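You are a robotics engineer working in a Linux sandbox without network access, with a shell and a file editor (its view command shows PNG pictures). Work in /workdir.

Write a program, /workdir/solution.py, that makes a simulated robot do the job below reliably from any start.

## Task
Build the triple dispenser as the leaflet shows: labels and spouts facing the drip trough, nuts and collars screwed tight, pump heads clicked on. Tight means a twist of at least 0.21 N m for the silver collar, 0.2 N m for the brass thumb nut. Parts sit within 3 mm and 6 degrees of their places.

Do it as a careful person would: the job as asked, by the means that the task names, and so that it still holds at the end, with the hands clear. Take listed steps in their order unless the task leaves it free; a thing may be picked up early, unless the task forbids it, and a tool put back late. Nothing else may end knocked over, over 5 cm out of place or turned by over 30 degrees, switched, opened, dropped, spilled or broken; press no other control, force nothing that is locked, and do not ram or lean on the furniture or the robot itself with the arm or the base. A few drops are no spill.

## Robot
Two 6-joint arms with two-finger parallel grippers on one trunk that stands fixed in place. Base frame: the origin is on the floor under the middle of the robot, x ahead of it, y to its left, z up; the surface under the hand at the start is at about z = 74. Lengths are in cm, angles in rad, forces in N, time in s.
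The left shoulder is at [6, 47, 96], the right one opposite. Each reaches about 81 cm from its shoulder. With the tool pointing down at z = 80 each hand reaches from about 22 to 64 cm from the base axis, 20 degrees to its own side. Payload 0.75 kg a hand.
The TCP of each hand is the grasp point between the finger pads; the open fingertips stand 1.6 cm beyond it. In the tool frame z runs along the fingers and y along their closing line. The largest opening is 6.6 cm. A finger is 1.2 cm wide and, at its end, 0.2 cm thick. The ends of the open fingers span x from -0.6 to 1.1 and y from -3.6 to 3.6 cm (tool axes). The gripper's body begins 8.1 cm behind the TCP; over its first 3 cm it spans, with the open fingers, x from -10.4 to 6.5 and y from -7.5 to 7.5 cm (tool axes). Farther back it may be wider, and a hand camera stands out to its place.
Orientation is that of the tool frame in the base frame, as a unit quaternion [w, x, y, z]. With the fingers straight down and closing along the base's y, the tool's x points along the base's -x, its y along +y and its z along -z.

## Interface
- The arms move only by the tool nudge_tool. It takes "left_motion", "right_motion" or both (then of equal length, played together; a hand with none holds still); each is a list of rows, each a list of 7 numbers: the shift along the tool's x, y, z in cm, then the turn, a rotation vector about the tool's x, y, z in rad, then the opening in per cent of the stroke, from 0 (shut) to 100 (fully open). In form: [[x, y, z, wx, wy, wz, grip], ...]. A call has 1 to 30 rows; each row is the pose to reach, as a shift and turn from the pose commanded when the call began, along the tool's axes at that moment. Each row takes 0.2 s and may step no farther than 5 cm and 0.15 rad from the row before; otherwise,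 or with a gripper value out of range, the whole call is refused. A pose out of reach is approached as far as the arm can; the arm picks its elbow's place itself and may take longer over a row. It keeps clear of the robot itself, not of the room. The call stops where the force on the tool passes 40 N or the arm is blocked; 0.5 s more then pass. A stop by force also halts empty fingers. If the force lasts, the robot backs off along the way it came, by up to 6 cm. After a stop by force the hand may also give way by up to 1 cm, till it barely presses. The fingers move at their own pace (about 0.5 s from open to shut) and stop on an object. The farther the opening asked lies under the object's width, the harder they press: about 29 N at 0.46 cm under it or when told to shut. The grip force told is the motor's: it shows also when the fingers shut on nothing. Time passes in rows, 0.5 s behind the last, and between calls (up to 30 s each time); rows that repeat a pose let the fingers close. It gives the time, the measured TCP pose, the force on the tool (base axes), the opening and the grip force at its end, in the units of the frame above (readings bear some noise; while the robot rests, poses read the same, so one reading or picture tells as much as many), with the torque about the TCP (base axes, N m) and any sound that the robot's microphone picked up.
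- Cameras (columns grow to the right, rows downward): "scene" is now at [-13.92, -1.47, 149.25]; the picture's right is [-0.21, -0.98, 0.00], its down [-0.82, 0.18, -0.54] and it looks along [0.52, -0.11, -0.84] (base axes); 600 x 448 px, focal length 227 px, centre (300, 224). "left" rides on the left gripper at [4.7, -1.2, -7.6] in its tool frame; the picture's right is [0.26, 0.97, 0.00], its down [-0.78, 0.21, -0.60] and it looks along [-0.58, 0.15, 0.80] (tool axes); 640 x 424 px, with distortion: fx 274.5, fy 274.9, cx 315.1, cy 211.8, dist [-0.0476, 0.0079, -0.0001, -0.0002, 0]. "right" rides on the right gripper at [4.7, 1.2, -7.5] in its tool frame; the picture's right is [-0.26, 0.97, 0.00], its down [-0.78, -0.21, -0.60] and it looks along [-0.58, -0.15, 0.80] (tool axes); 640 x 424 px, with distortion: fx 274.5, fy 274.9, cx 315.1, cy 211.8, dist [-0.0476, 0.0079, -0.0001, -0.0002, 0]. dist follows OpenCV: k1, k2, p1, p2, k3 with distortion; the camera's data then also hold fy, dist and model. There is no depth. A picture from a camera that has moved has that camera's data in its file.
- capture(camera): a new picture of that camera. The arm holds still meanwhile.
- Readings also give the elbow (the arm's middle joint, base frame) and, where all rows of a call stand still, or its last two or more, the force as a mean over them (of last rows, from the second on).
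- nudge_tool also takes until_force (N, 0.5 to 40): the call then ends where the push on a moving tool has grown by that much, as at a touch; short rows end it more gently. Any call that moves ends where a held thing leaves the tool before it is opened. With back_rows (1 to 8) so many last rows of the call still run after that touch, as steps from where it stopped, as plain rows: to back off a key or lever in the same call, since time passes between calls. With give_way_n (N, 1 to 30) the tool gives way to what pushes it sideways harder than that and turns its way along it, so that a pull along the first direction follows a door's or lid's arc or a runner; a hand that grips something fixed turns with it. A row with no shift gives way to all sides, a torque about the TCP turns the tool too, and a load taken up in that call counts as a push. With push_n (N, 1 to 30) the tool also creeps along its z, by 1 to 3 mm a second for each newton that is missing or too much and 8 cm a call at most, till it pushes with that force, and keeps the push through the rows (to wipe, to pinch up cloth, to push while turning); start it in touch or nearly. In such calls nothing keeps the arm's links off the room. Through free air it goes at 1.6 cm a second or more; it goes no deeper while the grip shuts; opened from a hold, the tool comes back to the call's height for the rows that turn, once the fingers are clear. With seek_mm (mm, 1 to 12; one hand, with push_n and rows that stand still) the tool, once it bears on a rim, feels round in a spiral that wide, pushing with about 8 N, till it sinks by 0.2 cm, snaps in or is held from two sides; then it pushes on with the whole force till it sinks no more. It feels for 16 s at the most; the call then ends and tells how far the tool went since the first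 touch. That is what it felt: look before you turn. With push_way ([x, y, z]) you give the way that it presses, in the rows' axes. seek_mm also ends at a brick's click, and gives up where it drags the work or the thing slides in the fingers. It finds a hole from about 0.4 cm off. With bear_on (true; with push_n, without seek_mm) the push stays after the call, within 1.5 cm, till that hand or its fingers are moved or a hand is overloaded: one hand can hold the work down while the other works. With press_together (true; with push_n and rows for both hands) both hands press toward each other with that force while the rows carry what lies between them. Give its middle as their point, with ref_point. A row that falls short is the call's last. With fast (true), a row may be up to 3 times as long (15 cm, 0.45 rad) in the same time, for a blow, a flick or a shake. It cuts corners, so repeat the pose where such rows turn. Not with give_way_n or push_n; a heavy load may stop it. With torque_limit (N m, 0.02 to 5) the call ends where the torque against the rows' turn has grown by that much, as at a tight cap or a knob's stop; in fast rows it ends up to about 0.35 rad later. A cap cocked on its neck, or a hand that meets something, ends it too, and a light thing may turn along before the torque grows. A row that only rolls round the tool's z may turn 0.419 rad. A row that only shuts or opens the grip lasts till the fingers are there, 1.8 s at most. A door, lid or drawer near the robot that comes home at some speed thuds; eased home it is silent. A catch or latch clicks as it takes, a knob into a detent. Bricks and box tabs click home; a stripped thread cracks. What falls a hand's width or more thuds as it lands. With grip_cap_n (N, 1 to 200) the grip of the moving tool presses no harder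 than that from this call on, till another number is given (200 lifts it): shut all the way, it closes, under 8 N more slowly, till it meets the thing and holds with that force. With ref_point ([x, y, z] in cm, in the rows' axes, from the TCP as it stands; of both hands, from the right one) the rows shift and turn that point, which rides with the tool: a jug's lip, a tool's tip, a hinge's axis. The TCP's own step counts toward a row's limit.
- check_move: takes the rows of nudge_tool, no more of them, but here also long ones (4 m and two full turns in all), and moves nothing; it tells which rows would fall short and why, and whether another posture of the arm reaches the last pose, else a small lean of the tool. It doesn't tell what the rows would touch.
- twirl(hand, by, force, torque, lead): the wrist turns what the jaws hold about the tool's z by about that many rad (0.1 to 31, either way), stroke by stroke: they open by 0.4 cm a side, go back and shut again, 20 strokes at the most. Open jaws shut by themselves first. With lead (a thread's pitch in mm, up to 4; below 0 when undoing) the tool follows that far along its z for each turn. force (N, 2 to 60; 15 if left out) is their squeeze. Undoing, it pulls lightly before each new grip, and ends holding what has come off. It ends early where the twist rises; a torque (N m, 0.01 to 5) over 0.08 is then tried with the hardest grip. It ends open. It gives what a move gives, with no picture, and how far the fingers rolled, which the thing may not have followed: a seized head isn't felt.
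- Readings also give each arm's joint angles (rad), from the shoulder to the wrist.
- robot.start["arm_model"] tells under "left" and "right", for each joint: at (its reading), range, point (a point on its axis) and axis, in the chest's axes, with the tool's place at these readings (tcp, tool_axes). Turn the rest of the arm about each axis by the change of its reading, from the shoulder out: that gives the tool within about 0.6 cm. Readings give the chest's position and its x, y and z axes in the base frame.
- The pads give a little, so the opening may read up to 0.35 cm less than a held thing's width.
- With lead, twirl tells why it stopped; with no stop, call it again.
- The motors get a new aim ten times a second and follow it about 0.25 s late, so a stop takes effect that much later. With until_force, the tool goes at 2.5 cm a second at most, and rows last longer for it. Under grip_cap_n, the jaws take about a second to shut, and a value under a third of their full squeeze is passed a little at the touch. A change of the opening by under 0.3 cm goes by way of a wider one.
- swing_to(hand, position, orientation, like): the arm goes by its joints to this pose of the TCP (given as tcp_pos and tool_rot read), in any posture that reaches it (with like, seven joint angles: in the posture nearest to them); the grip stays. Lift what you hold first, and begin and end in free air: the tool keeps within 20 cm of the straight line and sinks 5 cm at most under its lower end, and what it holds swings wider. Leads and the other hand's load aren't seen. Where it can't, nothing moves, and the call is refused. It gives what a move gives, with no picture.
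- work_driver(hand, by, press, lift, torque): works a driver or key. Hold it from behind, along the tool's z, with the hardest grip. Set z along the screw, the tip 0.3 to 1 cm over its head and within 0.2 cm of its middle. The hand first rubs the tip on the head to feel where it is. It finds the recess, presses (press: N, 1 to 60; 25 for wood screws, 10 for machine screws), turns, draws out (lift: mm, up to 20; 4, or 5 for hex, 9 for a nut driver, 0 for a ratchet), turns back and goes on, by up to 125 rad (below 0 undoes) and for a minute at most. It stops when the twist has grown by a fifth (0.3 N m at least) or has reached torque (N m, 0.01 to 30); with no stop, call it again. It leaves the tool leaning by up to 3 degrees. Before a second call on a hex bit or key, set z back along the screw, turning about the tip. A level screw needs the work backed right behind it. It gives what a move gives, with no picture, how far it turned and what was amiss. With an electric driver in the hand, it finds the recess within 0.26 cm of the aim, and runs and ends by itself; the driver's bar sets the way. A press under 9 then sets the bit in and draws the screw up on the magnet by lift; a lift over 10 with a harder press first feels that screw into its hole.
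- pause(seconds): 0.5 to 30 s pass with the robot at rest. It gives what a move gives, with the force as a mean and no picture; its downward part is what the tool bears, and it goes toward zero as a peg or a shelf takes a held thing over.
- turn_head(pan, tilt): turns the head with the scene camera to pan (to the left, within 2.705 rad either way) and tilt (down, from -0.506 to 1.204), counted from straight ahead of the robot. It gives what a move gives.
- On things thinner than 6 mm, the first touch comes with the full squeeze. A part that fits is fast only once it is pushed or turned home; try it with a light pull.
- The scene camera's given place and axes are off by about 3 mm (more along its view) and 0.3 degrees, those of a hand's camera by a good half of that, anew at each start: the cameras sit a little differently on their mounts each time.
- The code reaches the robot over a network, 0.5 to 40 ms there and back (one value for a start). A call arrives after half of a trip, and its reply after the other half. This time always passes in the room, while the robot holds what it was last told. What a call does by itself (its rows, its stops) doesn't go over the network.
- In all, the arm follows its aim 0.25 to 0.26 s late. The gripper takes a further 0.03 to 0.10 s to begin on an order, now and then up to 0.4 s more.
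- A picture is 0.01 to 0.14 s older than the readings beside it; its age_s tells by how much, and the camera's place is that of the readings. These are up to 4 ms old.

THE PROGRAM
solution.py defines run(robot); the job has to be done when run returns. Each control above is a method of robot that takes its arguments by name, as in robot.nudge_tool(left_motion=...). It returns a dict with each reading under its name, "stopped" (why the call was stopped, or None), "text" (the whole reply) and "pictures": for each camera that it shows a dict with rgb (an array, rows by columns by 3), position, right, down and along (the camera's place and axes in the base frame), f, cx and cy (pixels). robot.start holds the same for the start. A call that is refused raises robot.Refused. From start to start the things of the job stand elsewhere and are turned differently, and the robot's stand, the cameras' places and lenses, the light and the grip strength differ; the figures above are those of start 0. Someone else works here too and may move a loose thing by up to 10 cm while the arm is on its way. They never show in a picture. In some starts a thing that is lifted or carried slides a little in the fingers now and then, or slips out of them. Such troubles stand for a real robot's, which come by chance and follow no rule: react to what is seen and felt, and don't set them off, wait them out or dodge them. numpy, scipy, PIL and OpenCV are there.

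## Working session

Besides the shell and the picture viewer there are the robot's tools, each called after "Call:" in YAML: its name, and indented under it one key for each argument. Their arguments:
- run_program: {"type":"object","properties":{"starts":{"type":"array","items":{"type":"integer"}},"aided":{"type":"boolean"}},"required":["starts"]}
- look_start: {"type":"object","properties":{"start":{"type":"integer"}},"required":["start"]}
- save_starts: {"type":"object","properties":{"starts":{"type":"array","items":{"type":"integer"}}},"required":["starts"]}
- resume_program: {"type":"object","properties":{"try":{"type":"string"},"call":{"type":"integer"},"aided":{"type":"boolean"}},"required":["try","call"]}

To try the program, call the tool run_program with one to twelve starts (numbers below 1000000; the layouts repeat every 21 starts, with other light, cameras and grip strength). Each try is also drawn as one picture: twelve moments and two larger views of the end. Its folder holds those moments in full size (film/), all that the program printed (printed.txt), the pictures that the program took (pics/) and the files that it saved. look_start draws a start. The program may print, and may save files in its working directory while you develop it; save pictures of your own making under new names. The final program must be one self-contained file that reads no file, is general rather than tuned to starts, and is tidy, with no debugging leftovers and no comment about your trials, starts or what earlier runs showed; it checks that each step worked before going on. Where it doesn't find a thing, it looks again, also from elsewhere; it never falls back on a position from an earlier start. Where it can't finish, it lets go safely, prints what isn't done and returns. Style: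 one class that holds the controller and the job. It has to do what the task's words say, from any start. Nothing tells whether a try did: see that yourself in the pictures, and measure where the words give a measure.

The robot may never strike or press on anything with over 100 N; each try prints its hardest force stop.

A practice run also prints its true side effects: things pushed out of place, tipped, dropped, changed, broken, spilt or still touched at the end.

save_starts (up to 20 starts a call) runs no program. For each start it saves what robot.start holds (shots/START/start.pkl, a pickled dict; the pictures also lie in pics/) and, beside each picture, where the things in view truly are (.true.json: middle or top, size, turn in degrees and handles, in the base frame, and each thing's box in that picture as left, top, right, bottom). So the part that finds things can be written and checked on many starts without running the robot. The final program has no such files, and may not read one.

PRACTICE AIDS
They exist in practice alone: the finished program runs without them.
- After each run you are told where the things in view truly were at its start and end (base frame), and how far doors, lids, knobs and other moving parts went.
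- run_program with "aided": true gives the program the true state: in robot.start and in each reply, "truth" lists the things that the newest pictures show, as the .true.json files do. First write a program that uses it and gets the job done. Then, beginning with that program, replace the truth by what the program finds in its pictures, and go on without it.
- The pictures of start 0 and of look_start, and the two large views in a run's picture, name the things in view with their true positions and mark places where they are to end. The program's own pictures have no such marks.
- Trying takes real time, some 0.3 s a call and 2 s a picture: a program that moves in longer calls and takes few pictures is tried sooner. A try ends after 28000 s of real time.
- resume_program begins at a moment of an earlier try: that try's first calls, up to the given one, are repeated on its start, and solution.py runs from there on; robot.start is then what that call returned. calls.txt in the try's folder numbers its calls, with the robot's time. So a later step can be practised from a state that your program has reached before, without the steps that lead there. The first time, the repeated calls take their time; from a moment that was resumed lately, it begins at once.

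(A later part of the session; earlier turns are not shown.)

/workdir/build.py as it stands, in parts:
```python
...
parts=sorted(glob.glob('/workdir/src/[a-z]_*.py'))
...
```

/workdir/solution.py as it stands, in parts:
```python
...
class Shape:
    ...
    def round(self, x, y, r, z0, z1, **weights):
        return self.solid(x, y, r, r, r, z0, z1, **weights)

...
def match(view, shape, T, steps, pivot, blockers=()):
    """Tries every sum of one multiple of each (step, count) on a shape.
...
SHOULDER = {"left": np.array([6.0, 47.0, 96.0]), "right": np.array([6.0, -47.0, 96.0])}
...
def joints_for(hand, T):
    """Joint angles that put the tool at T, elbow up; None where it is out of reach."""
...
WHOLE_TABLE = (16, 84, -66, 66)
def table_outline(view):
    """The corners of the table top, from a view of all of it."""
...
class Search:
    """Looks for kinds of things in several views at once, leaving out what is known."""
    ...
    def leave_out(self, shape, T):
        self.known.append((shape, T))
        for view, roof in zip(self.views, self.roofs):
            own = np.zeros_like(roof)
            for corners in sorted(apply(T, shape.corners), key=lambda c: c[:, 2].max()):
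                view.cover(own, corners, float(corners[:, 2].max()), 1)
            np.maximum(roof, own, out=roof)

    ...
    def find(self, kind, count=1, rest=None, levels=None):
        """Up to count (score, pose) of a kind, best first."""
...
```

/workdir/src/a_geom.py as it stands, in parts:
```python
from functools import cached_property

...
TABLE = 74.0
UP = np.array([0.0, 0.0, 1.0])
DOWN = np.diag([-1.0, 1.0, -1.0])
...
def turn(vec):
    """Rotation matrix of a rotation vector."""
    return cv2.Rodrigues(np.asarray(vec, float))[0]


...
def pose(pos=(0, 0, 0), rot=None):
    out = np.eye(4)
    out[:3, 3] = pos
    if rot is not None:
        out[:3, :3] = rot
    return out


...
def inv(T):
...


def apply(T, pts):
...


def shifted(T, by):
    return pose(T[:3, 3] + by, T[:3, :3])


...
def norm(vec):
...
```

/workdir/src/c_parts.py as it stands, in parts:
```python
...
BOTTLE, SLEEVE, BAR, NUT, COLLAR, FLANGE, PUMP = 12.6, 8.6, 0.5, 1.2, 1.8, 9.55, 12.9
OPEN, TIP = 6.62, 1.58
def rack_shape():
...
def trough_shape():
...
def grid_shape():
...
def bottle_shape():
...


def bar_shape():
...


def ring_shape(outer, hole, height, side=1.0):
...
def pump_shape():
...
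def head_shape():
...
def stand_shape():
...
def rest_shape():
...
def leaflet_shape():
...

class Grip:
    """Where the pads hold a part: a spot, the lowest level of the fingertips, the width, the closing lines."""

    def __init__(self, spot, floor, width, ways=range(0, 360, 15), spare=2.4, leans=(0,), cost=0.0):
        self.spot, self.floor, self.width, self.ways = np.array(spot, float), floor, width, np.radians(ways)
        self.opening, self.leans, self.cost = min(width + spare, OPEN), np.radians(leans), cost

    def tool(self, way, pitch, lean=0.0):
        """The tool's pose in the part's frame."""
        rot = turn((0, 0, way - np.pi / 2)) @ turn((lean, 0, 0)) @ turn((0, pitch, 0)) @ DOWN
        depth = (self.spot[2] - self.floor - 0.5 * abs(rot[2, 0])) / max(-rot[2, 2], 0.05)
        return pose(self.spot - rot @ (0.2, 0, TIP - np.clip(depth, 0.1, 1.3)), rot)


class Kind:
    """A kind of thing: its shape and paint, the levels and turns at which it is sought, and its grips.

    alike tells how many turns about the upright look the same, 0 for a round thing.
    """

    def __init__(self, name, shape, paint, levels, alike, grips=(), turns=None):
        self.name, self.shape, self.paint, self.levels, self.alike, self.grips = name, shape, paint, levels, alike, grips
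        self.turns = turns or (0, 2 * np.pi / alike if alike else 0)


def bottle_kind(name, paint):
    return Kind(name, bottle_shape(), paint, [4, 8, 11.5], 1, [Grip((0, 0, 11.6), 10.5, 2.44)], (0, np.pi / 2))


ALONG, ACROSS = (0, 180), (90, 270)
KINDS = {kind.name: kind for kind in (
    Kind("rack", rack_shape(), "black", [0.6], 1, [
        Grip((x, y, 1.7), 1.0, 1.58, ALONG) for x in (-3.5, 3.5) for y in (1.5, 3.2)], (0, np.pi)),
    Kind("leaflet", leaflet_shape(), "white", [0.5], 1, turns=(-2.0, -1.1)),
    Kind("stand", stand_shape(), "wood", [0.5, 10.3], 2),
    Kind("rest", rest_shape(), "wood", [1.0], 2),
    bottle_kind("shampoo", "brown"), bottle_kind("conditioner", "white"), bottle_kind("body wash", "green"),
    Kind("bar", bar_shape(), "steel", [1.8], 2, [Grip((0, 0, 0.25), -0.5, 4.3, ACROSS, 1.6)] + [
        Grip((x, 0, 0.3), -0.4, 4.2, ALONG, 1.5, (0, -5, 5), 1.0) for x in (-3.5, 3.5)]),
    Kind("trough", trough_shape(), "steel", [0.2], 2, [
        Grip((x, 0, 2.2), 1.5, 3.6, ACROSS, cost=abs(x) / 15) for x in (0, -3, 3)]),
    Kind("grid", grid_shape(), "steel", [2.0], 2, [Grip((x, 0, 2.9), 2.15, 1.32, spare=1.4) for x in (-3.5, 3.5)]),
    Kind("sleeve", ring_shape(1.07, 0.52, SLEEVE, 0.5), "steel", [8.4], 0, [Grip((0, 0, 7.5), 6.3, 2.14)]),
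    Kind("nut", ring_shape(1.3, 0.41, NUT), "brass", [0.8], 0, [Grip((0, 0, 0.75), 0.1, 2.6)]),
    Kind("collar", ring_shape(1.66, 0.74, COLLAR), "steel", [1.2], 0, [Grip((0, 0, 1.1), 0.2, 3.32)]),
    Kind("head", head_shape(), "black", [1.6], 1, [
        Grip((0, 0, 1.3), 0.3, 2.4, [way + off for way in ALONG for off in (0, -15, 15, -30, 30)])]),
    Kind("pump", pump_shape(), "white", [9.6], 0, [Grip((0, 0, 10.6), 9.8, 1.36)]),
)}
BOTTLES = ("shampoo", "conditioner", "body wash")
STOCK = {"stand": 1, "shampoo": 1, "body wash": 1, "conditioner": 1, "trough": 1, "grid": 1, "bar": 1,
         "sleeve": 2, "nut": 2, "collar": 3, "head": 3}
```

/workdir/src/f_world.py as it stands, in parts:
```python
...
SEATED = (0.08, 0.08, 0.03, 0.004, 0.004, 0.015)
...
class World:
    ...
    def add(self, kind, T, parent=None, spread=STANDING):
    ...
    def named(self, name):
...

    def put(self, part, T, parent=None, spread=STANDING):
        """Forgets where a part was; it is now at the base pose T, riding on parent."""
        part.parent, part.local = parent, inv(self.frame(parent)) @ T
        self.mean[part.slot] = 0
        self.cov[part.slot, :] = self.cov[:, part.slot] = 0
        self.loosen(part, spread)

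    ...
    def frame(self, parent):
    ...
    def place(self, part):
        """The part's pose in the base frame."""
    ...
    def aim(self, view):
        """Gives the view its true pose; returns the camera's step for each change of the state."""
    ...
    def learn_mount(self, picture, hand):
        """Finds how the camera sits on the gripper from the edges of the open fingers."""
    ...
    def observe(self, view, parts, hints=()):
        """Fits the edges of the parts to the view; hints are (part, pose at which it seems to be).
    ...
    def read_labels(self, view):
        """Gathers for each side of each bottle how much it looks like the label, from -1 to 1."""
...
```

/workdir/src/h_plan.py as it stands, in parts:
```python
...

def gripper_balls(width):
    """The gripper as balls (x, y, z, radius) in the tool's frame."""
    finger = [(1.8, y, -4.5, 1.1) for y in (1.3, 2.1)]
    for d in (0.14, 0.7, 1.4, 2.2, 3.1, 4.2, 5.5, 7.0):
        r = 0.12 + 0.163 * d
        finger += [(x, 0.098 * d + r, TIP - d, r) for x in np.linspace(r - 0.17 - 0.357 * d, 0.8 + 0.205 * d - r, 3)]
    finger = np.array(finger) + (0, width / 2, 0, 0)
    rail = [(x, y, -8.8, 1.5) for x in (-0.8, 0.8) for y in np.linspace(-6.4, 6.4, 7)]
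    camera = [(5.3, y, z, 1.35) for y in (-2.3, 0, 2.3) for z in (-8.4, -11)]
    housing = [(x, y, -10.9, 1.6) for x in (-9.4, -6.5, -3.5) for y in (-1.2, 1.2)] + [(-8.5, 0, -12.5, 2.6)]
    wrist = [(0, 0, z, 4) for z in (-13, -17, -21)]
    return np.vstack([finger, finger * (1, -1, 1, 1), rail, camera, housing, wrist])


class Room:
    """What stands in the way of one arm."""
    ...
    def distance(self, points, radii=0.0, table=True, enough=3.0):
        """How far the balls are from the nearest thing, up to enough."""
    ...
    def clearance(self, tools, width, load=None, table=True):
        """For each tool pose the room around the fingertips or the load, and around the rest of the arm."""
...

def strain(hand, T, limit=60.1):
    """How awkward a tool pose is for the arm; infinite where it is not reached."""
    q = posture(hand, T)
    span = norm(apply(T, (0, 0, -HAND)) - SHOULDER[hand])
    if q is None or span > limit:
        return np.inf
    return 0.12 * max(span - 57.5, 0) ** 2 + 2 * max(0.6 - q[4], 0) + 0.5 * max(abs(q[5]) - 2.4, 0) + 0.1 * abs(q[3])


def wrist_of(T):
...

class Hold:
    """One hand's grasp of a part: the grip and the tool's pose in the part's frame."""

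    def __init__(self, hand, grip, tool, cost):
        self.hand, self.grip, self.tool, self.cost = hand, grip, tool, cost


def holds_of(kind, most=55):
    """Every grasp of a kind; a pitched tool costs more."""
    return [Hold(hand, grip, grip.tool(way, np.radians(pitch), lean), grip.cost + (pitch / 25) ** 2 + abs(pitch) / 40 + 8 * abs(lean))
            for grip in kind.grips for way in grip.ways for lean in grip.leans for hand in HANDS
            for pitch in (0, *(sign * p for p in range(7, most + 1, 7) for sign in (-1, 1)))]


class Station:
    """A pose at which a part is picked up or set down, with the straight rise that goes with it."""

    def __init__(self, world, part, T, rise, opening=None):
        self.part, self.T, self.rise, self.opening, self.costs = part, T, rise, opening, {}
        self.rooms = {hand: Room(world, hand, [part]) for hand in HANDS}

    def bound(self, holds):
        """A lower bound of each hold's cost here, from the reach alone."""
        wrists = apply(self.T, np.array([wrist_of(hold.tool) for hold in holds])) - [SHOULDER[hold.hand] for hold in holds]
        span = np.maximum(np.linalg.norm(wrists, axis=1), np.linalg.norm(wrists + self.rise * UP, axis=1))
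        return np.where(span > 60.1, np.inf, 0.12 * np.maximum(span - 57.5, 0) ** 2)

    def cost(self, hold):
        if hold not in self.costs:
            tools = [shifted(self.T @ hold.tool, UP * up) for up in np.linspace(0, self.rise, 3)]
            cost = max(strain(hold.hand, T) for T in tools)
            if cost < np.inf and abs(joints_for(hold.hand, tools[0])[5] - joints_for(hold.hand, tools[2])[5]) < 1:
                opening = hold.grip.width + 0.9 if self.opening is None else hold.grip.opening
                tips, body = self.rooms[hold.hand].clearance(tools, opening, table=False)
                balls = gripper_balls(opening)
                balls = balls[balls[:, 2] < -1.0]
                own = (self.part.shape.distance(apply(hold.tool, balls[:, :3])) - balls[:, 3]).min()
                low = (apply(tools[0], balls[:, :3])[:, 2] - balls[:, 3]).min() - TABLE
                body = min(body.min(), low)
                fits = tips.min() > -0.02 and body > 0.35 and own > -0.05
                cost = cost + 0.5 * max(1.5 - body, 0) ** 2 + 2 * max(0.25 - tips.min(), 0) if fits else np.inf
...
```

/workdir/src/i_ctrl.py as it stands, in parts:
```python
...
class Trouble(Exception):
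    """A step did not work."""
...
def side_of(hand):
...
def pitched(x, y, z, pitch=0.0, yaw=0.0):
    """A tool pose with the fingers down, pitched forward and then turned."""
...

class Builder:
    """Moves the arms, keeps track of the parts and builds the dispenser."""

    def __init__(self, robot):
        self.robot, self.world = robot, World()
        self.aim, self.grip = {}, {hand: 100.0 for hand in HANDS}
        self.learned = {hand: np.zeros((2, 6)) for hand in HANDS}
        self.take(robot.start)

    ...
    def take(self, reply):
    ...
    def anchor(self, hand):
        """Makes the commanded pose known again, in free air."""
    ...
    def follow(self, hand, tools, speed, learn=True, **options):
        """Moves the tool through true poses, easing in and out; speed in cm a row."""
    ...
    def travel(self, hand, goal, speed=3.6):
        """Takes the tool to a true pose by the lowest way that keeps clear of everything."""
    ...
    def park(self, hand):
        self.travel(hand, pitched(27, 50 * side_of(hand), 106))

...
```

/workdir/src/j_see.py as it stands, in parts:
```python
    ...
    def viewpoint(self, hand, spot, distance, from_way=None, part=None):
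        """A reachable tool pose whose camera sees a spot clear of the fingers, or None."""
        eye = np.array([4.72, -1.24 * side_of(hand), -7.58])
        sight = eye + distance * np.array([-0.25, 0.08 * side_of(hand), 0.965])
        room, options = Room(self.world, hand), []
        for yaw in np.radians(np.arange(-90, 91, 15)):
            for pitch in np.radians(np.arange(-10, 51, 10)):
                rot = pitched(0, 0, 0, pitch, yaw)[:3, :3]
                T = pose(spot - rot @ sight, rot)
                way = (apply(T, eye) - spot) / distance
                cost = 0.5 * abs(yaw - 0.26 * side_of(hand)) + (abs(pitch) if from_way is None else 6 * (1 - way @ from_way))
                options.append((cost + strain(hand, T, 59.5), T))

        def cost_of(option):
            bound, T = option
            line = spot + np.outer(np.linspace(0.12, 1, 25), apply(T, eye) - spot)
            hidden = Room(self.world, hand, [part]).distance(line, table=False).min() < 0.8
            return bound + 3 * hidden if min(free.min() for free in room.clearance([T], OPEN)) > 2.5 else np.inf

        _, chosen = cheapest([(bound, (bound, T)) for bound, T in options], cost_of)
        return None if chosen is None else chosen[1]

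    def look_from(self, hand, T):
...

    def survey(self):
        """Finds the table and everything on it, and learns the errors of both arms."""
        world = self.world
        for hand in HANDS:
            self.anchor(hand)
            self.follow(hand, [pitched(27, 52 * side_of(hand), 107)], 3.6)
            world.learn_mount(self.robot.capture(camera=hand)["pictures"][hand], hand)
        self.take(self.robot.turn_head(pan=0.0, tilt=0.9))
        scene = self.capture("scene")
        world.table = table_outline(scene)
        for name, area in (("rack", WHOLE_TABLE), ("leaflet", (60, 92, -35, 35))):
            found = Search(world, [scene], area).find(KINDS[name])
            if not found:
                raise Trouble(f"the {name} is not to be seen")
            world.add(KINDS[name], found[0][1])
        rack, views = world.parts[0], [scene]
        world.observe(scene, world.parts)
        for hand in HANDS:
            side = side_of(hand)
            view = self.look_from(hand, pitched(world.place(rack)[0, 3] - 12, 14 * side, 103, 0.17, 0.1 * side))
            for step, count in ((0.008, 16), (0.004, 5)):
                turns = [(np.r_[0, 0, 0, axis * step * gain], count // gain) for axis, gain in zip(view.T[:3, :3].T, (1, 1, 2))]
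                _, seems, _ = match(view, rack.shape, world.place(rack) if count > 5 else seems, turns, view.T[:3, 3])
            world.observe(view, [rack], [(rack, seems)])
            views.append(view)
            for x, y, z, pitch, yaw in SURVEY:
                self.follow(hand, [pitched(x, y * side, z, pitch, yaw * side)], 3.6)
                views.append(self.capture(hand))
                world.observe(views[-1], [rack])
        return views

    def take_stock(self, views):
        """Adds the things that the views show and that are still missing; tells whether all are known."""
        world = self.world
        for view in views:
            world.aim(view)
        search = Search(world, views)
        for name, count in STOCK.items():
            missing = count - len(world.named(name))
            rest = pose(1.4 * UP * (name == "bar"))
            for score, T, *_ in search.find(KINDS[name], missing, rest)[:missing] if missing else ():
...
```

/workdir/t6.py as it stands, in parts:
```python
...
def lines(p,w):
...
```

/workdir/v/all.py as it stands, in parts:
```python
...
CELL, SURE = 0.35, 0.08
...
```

View /workdir/v/a.png

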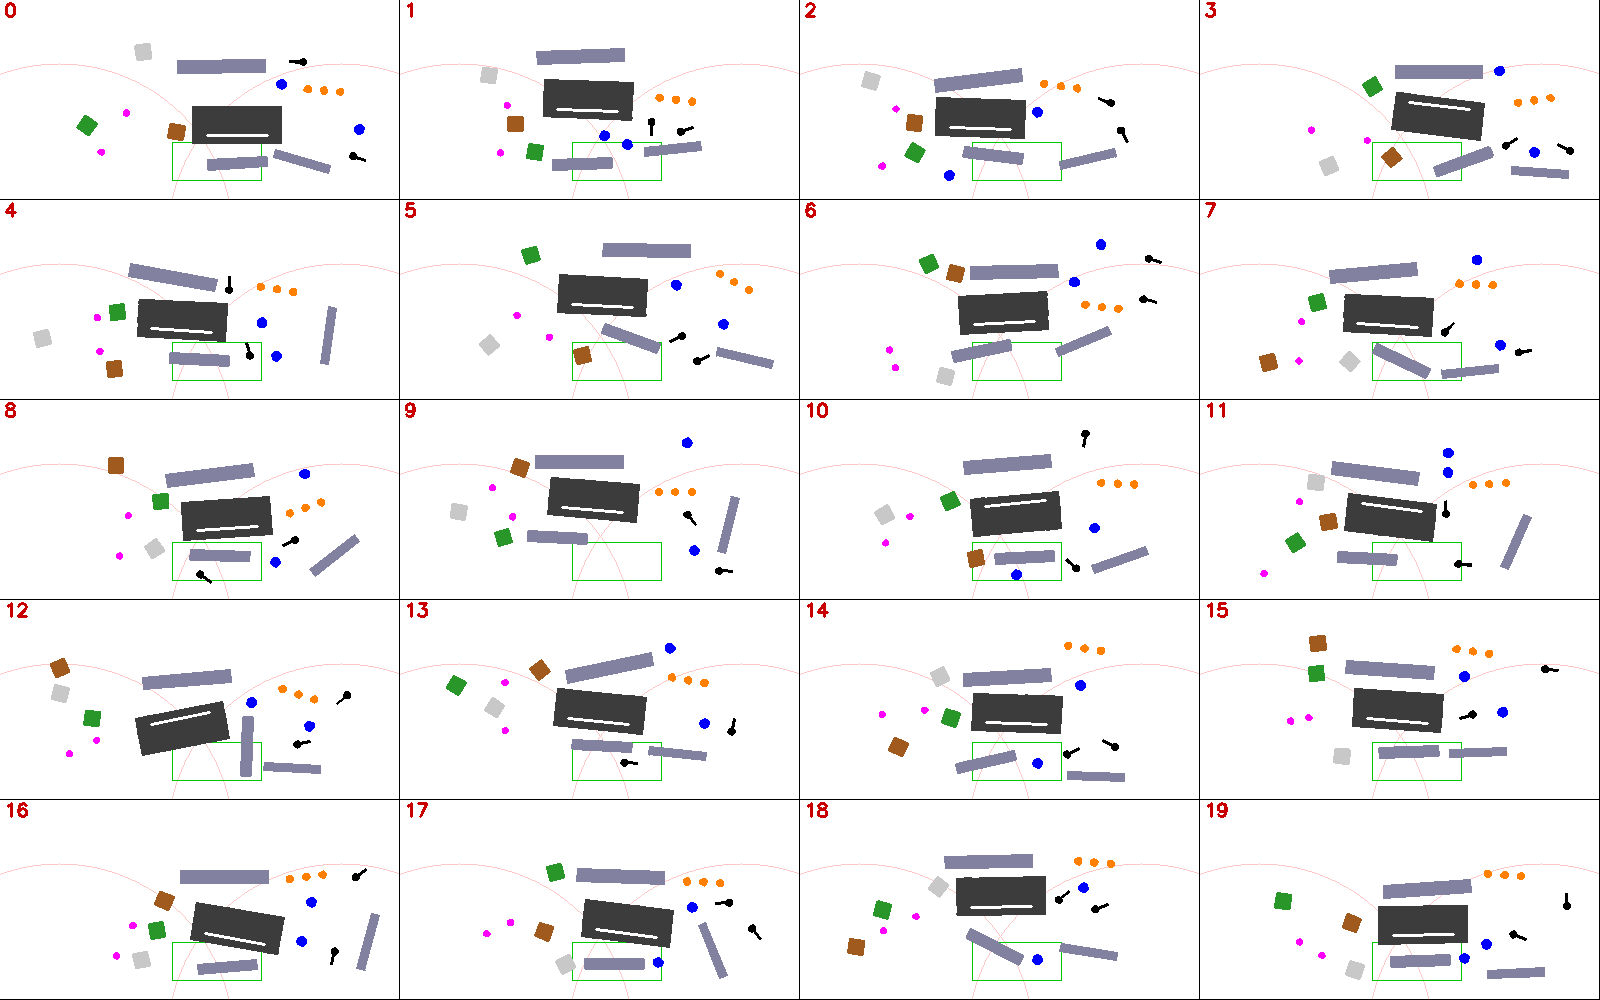

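```bash
cd /workdir && python3 - <<'EOF'
import re
s=open('src/h_plan.py').read()
i=s.index('class Hold:')
s=s[:i]+'''class Hold:
    """One hand's grasp of a part: the grip, and the tool's pose in the part's frame."""

    def __init__(self, hand, grip, way, pitch, lean):
        self.hand, self.grip, self.pitch = hand, grip, abs(pitch)
        self.tool = grip.tool(way, np.radians(pitch), lean)
        self.wrist = wrist_of(self.tool)
        self.cost = grip.cost + (pitch / 25) ** 2 + abs(pitch) / 40 + 8 * abs(lean)


@cache
def holds_of(kind):
    return [Hold(hand, grip, way, pitch, lean) for grip in kind.grips for way in grip.ways for lean in grip.leans
            for hand in HANDS for pitch in range(-56, 57, 7)]


def spins(T, count):
    """T turned about its own z in count equal steps."""
    return [T @ pose(rot=turn((0, 0, 2 * np.pi * k / count))) for k in range(count)]


class Station:
    """Where a part is picked up or set down: poses of which any will do, and the straight rise over them."""

    def __init__(self, world, part, poses, rise=HOVER, picking=False):
        self.part, self.poses, self.rise, self.picking = part, np.array(poses), rise, picking
        self.rooms = {hand: Room(world, hand, world.family(part)) for hand in HANDS}
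        self.known = {}

    def bounds(self, hold):
        """For each pose a lower bound of the hold's cost, from the reach alone."""
        wrists = self.poses[:, :3, :3] @ hold.wrist + self.poses[:, :3, 3] - SHOULDER[hold.hand]
        span = np.maximum(np.linalg.norm(wrists, axis=1), np.linalg.norm(wrists + self.rise * UP, axis=1))
        return np.where(span > REACH, np.inf, 0.12 * np.maximum(span - 57.5, 0) ** 2)

    def best(self, hold):
        """The hold's least cost here, and the pose that has it."""
        if hold not in self.known:
            tools = self.poses @ hold.tool
            strains = [strain(hold.hand, T) if bound < np.inf else bound for T, bound in zip(tools, self.bounds(hold))]
            self.known[hold] = cheapest(zip(strains, self.poses), lambda T: self.cost(hold, T))
        return self.known[hold]

    def cost(self, hold, T):
        tools = [shifted(T @ hold.tool, UP * up) for up in np.linspace(0, self.rise, 3)]
        cost = max(strain(hold.hand, tool) for tool in tools)
        if cost == np.inf or abs(joints_for(hold.hand, tools[0])[5] - joints_for(hold.hand, tools[2])[5]) > 1:
            return np.inf
        opening = hold.grip.opening if self.picking else hold.grip.loose
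        balls = gripper_balls(opening)
        low = apply(tools[0], balls[:, :3])[:, 2] - balls[:, 3] - TABLE
        is_body = balls[:, 2] < -1.0
        own = self.part.shape.distance(apply(hold.tool, balls[is_body, :3])) - balls[is_body, 3]
        if low.min() < -0.2 or low[is_body].min() < 0.3 or own.min() < -0.05:
            return np.inf
        tips, body = (room.min() for room in self.rooms[hold.hand].clearance(tools, opening, table=False))
        if tips < -0.02 or body < 0.3:
            return np.inf
        return cost + 0.5 * max(1.5 - min(body, low[is_body].min()), 0) ** 2 + 2 * max(0.25 - tips, 0)


def cheapest(options, cost):
    """The least cost and its option; options are (lower bound of the cost, option)."""
    best, chosen = np.inf, None
    for bound, option in sorted(options, key=lambda o: o[0]):
        if bound >= best - 0.05:
            break
        value = cost(option)
        if value < best:
            best, chosen = value, option
    return best, chosen


def best_hold(holds, stations, limit=np.inf):
    """The least cost of a hold that serves at all the stations, and that hold."""
    def cost(hold):
        total = hold.cost
        for station in stations:
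            total += station.best(hold)[0] if total < np.inf else 0
        return total

    bounds = [hold.cost + sum(station.bounds(hold).min() for station in stations) for hold in holds]
    return cheapest([option for option in zip(bounds, holds) if option[0] < limit], cost)
'''
s=s.replace('''def strain(hand, T, limit=60.1):''','''def strain(hand, T, limit=REACH):''')
s=s.replace('''0.5 * max(abs(q[5]) - 2.4, 0) + 0.1 * abs(q[3])''','''0.5 * max(abs(q[5]) - 2.2, 0) + 0.1 * np.abs(q[[3, 5]]).sum()''')
s=s.replace('''def gripper_balls(width):''','''REACH, HOVER = 60.1, 3.5


@lru_cache(64)
def gripper_balls(width):''')
open('src/h_plan.py','w').write(s)

s=open('src/a_geom.py').read()
s=s.replace('from functools import cached_property','from functools import cache, cached_property, lru_cache')
open('src/a_geom.py','w').write(s)

s=open('src/c_parts.py').read()
i=s.index('class Grip:');j=s.index('class Kind:')
s=s[:i]+'''class Grip:
    """Where the pads hold a part: a spot, the lowest level of the fingertips, the width, the closing lines."""

    def __init__(self, spot, floor, width, ways=(0,), spare=2.4, leans=(0,), cost=0.0, offset=0.2):
        self.spot, self.floor, self.width, self.ways = np.array(spot, float), floor, width, np.radians(ways)
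        self.opening, self.loose = min(width + spare, OPEN), width + 1.0
        self.leans, self.cost, self.offset = np.radians(leans), cost, offset

    def tool(self, way, pitch, lean=0.0):
        """The tool's pose in the part's frame."""
        rot = turn((0, 0, way - np.pi / 2)) @ turn((lean, 0, 0)) @ turn((0, pitch, 0)) @ DOWN
        depth = (self.spot[2] - self.floor - 0.5 * abs(rot[2, 0])) / max(-rot[2, 2], 0.05)
        return pose(self.spot - rot @ (self.offset, 0, TIP - np.clip(depth, 0.1, 1.3)), rot)


'''+s[j:]
i=s.index('def bottle_kind');
s=s[:i]+'''def bottle_kind(name, paint):
    return Kind(name, bottle_shape(), paint, [4, 8, 11.5], 1, [Grip((0, 0, 11.6), 10.5, 2.44, range(0, 360, 15))], (0, np.pi / 2))


ALONG, ACROSS = (0, 180), (90, 270)
KINDS = {kind.name: kind for kind in (
    Kind("rack", rack_shape(), "black", [0.6], 1, [Grip((0, -1, 1.7), 1.0, 1.07, ACROSS, 1.8, (0, -8, 8))] + [
        Grip((x, 1.6, 1.7), 1.0, 1.58, ALONG, 1.8, (0, -8, 8), 1.5) for x in (-3.5, 3.5)], (0, np.pi)),
    Kind("leaflet", leaflet_shape(), "white", [0.5], 1, turns=(-2.0, -1.1)),
    Kind("stand", stand_shape(), "wood", [0.5, 10.3], 2),
    Kind("rest", rest_shape(), "wood", [1.0], 2),
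    bottle_kind("shampoo", "brown"), bottle_kind("conditioner", "white"), bottle_kind("body wash", "green"),
    Kind("bar", bar_shape(), "steel", [1.8], 2, [Grip((0, 0, 0.3), -0.1, 4.3, ACROSS, 1.6, offset=0.3)] + [
        Grip((x, 0, 0.3), -0.3, 4.4, ALONG, 1.6, (0, -5, 5), 1.0, 0.3) for x in (-3.5, 3.5)]),
    Kind("trough", trough_shape(), "steel", [0.2], 2, [
        Grip((x, 0, 2.2), 1.5, 3.6, ACROSS, cost=abs(x) / 6) for x in (0, -3, 3)]),
    Kind("grid", grid_shape(), "steel", [2.0], 2, [
        Grip((x, 0, 2.9), 2.15, 1.32, range(0, 360, 15), 1.4) for x in (-3.5, 3.5)]),
    Kind("sleeve", ring_shape(1.07, 0.52, SLEEVE, 0.5), "steel", [8.4], 0, [Grip((0, 0, 7.5), 6.3, 2.14)]),
    Kind("nut", ring_shape(1.3, 0.41, NUT), "brass", [0.8], 0, [Grip((0, 0, 0.75), 0.15, 2.6, offset=0.0)]),
    Kind("collar", ring_shape(1.66, 0.74, COLLAR), "steel", [1.2], 0, [Grip((0, 0, 1.2), 0.3, 3.32, offset=0.0)]),
    Kind("head", head_shape(), "black", [1.6], 1, [
        Grip((0, 0, 1.3), 0.3, 2.4, [way + off for way in ALONG for off in (0, -15, 15, -30, 30)])]),
    Kind("pump", pump_shape(), "white", [9.6], 0, [Grip((0, 0, 10.6), 9.8, 1.36)]),
)}
BOTTLES = ("shampoo", "conditioner", "body wash")
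STOCK = ({"stand": 1, "shampoo": 1, "body wash": 1, "trough": 1, "grid": 1, "bar": 1, "nut": 2},
         {"conditioner": 1, "head": 3, "sleeve": 2, "collar": 3})
'''
open('src/c_parts.py','w').write(s)

s=open('src/f_world.py').read()
s=s.replace('''    def put(self, part''','''    def family(self, part):
        """The part and all that rides on it."""
        return [part] + [kin for child in self.parts if child.parent is part for kin in self.family(child)]

    def put(self, part''')
open('src/f_world.py','w').write(s)

s=open('src/j_see.py').read()
s=s.replace("abs(yaw - 0.26 * side_of(hand))","abs(yaw + 0.26 * side_of(hand))")
i=s.index('    def survey(self):')
s=s[:i]+'''    def survey(self):
        """Finds the table and the rack, learns the errors of both arms, and gives views of the whole table."""
        world = self.world
        for hand in HANDS:
            self.anchor(hand)
            self.follow(hand, [parked(hand)], 3.6)
            world.learn_mount(self.robot.capture(camera=hand)["pictures"][hand], hand)
        self.take(self.robot.turn_head(pan=0.0, tilt=0.9))
        scene = self.capture("scene")
        world.table = table_outline(scene)
        for name, area in (("rack", WHOLE_TABLE), ("leaflet", (60, 92, -35, 35))):
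            found = Search(world, [scene], area).find(KINDS[name])
            if not found:
                raise Trouble(f"the {name} is not to be seen")
            world.add(KINDS[name], found[0][1])
        rack, views = world.parts[0], [scene]
        world.observe(scene, world.parts)
        for hand in HANDS:
            side = side_of(hand)
            view = self.look_from(hand, pitched(world.place(rack)[0, 3] - 9, 15 * side, 103, 0.0, -0.26 * side))
            seems = world.place(rack)
            for step, count in ((0.008, 16), (0.004, 5)):
                turns = [(np.r_[0, 0, 0, axis * step * gain], count // gain) for axis, gain in zip(view.T[:3, :3].T, (1, 1, 2))]
                _, seems, _ = match(view, rack.shape, seems, turns, view.T[:3, 3])
            world.observe(view, [rack], [(rack, seems)])
            views += [view] + self.sweep(hand, [rack])
        return views

    def sweep(self, hand, parts, shift=0.0):
        """Views from all over one hand's half of the table."""
        views, side = [], side_of(hand)
        for x, y, pitch in SWEEP:
            views.append(self.look_from(hand, pitched(x, (y + shift) * side, 103, pitch, -0.26 * side)))
            self.world.observe(views[-1], parts)
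        return views

    def take_stock(self, views):
        """Adds the things that the views show and that are still missing; gives the names of those not found."""
        world = self.world
        for stock in STOCK:
            for view in views:
                world.aim(view)
            search, count = Search(world, views), len(world.parts)
            for name in stock:
                missing = stock[name] - len(world.named(name))
                rest = pose(1.4 * UP * (name == "bar"))
                for score, T, *_ in search.find(KINDS[name], missing, rest)[:missing] if missing else ():
                    if score < SURE:
                        break
                    new = [world.add(KINDS[name], T)]
                    if name == "stand":
                        new += [world.add(KINDS["pump"], T @ pose((5.5 * k, 0, 10.6 - FLANGE)), new[0], SEATED) for k in (-1, 0, 1)]
                    if name == "bar":
                        new.append(world.add(KINDS["rest"], T @ inv(rest)))
                    for part in new:
                        search.leave_out(part.shape, world.place(part))
            for view in views:
                world.observe(view, world.parts[:1] + world.parts[count:] if stock is STOCK[0] else world.parts)
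        for view in views:
            world.read_labels(view)
        return [name for stock in STOCK for name in stock if len(world.named(name)) < stock[name]]
'''
open('src/j_see.py','w').write(s)

s=open('src/i_ctrl.py').read()
s=s.replace('''class Builder:''','''def parked(hand):
    return pitched(27, 51 * side_of(hand), 106, 0.0, -0.26 * side_of(hand))


SWEEP = ((27, 18, -0.1), (50, 21, 0.0), (52, 43, 0.0), (39, 45, -0.1), (27, 43, -0.1))


class Builder:''')
s=s.replace("self.travel(hand, pitched(27, 50 * side_of(hand), 106))","self.travel(hand, parked(hand))")
open('src/i_ctrl.py','w').write(s)
open('src/z_run.py','w').write('')
EOF
cat > exp/survey.py <<'EOF'
import pickle,time,os
class Dev(Builder):
    log=[]
    def capture(self,camera):
        r=self.robot.capture(camera=camera);self.log.append(dict(h=camera,rd=dict(self.world.readings),pic=r['pictures'][camera],truth=r.get('truth')))
        return self.world.view(r['pictures'][camera],camera)
def run(robot):
    b=Dev(robot);t=time.time()
    v=b.survey()
    pickle.dump([{**l,'rd':{h:vars(r) for h,r in l['rd'].items()}} for l in b.log],open('log.pkl','wb'))
    print(b.take_stock(v),round(time.time()-t),round(time.process_time()))
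    print(*[p.faces.round(1) for p in b.world.parts if p.name in BOTTLES])
    pickle.dump([(p.name,b.world.place(p),p.faces) for p in b.world.parts]+[('table',b.world.table,0)],open('world.pkl','wb'))
EOF
python3 build.py exp/survey.py && python3 -c "import ast;ast.parse(open('solution.py').read())" && python3 --version
```

```text
Python 3.13.15
```

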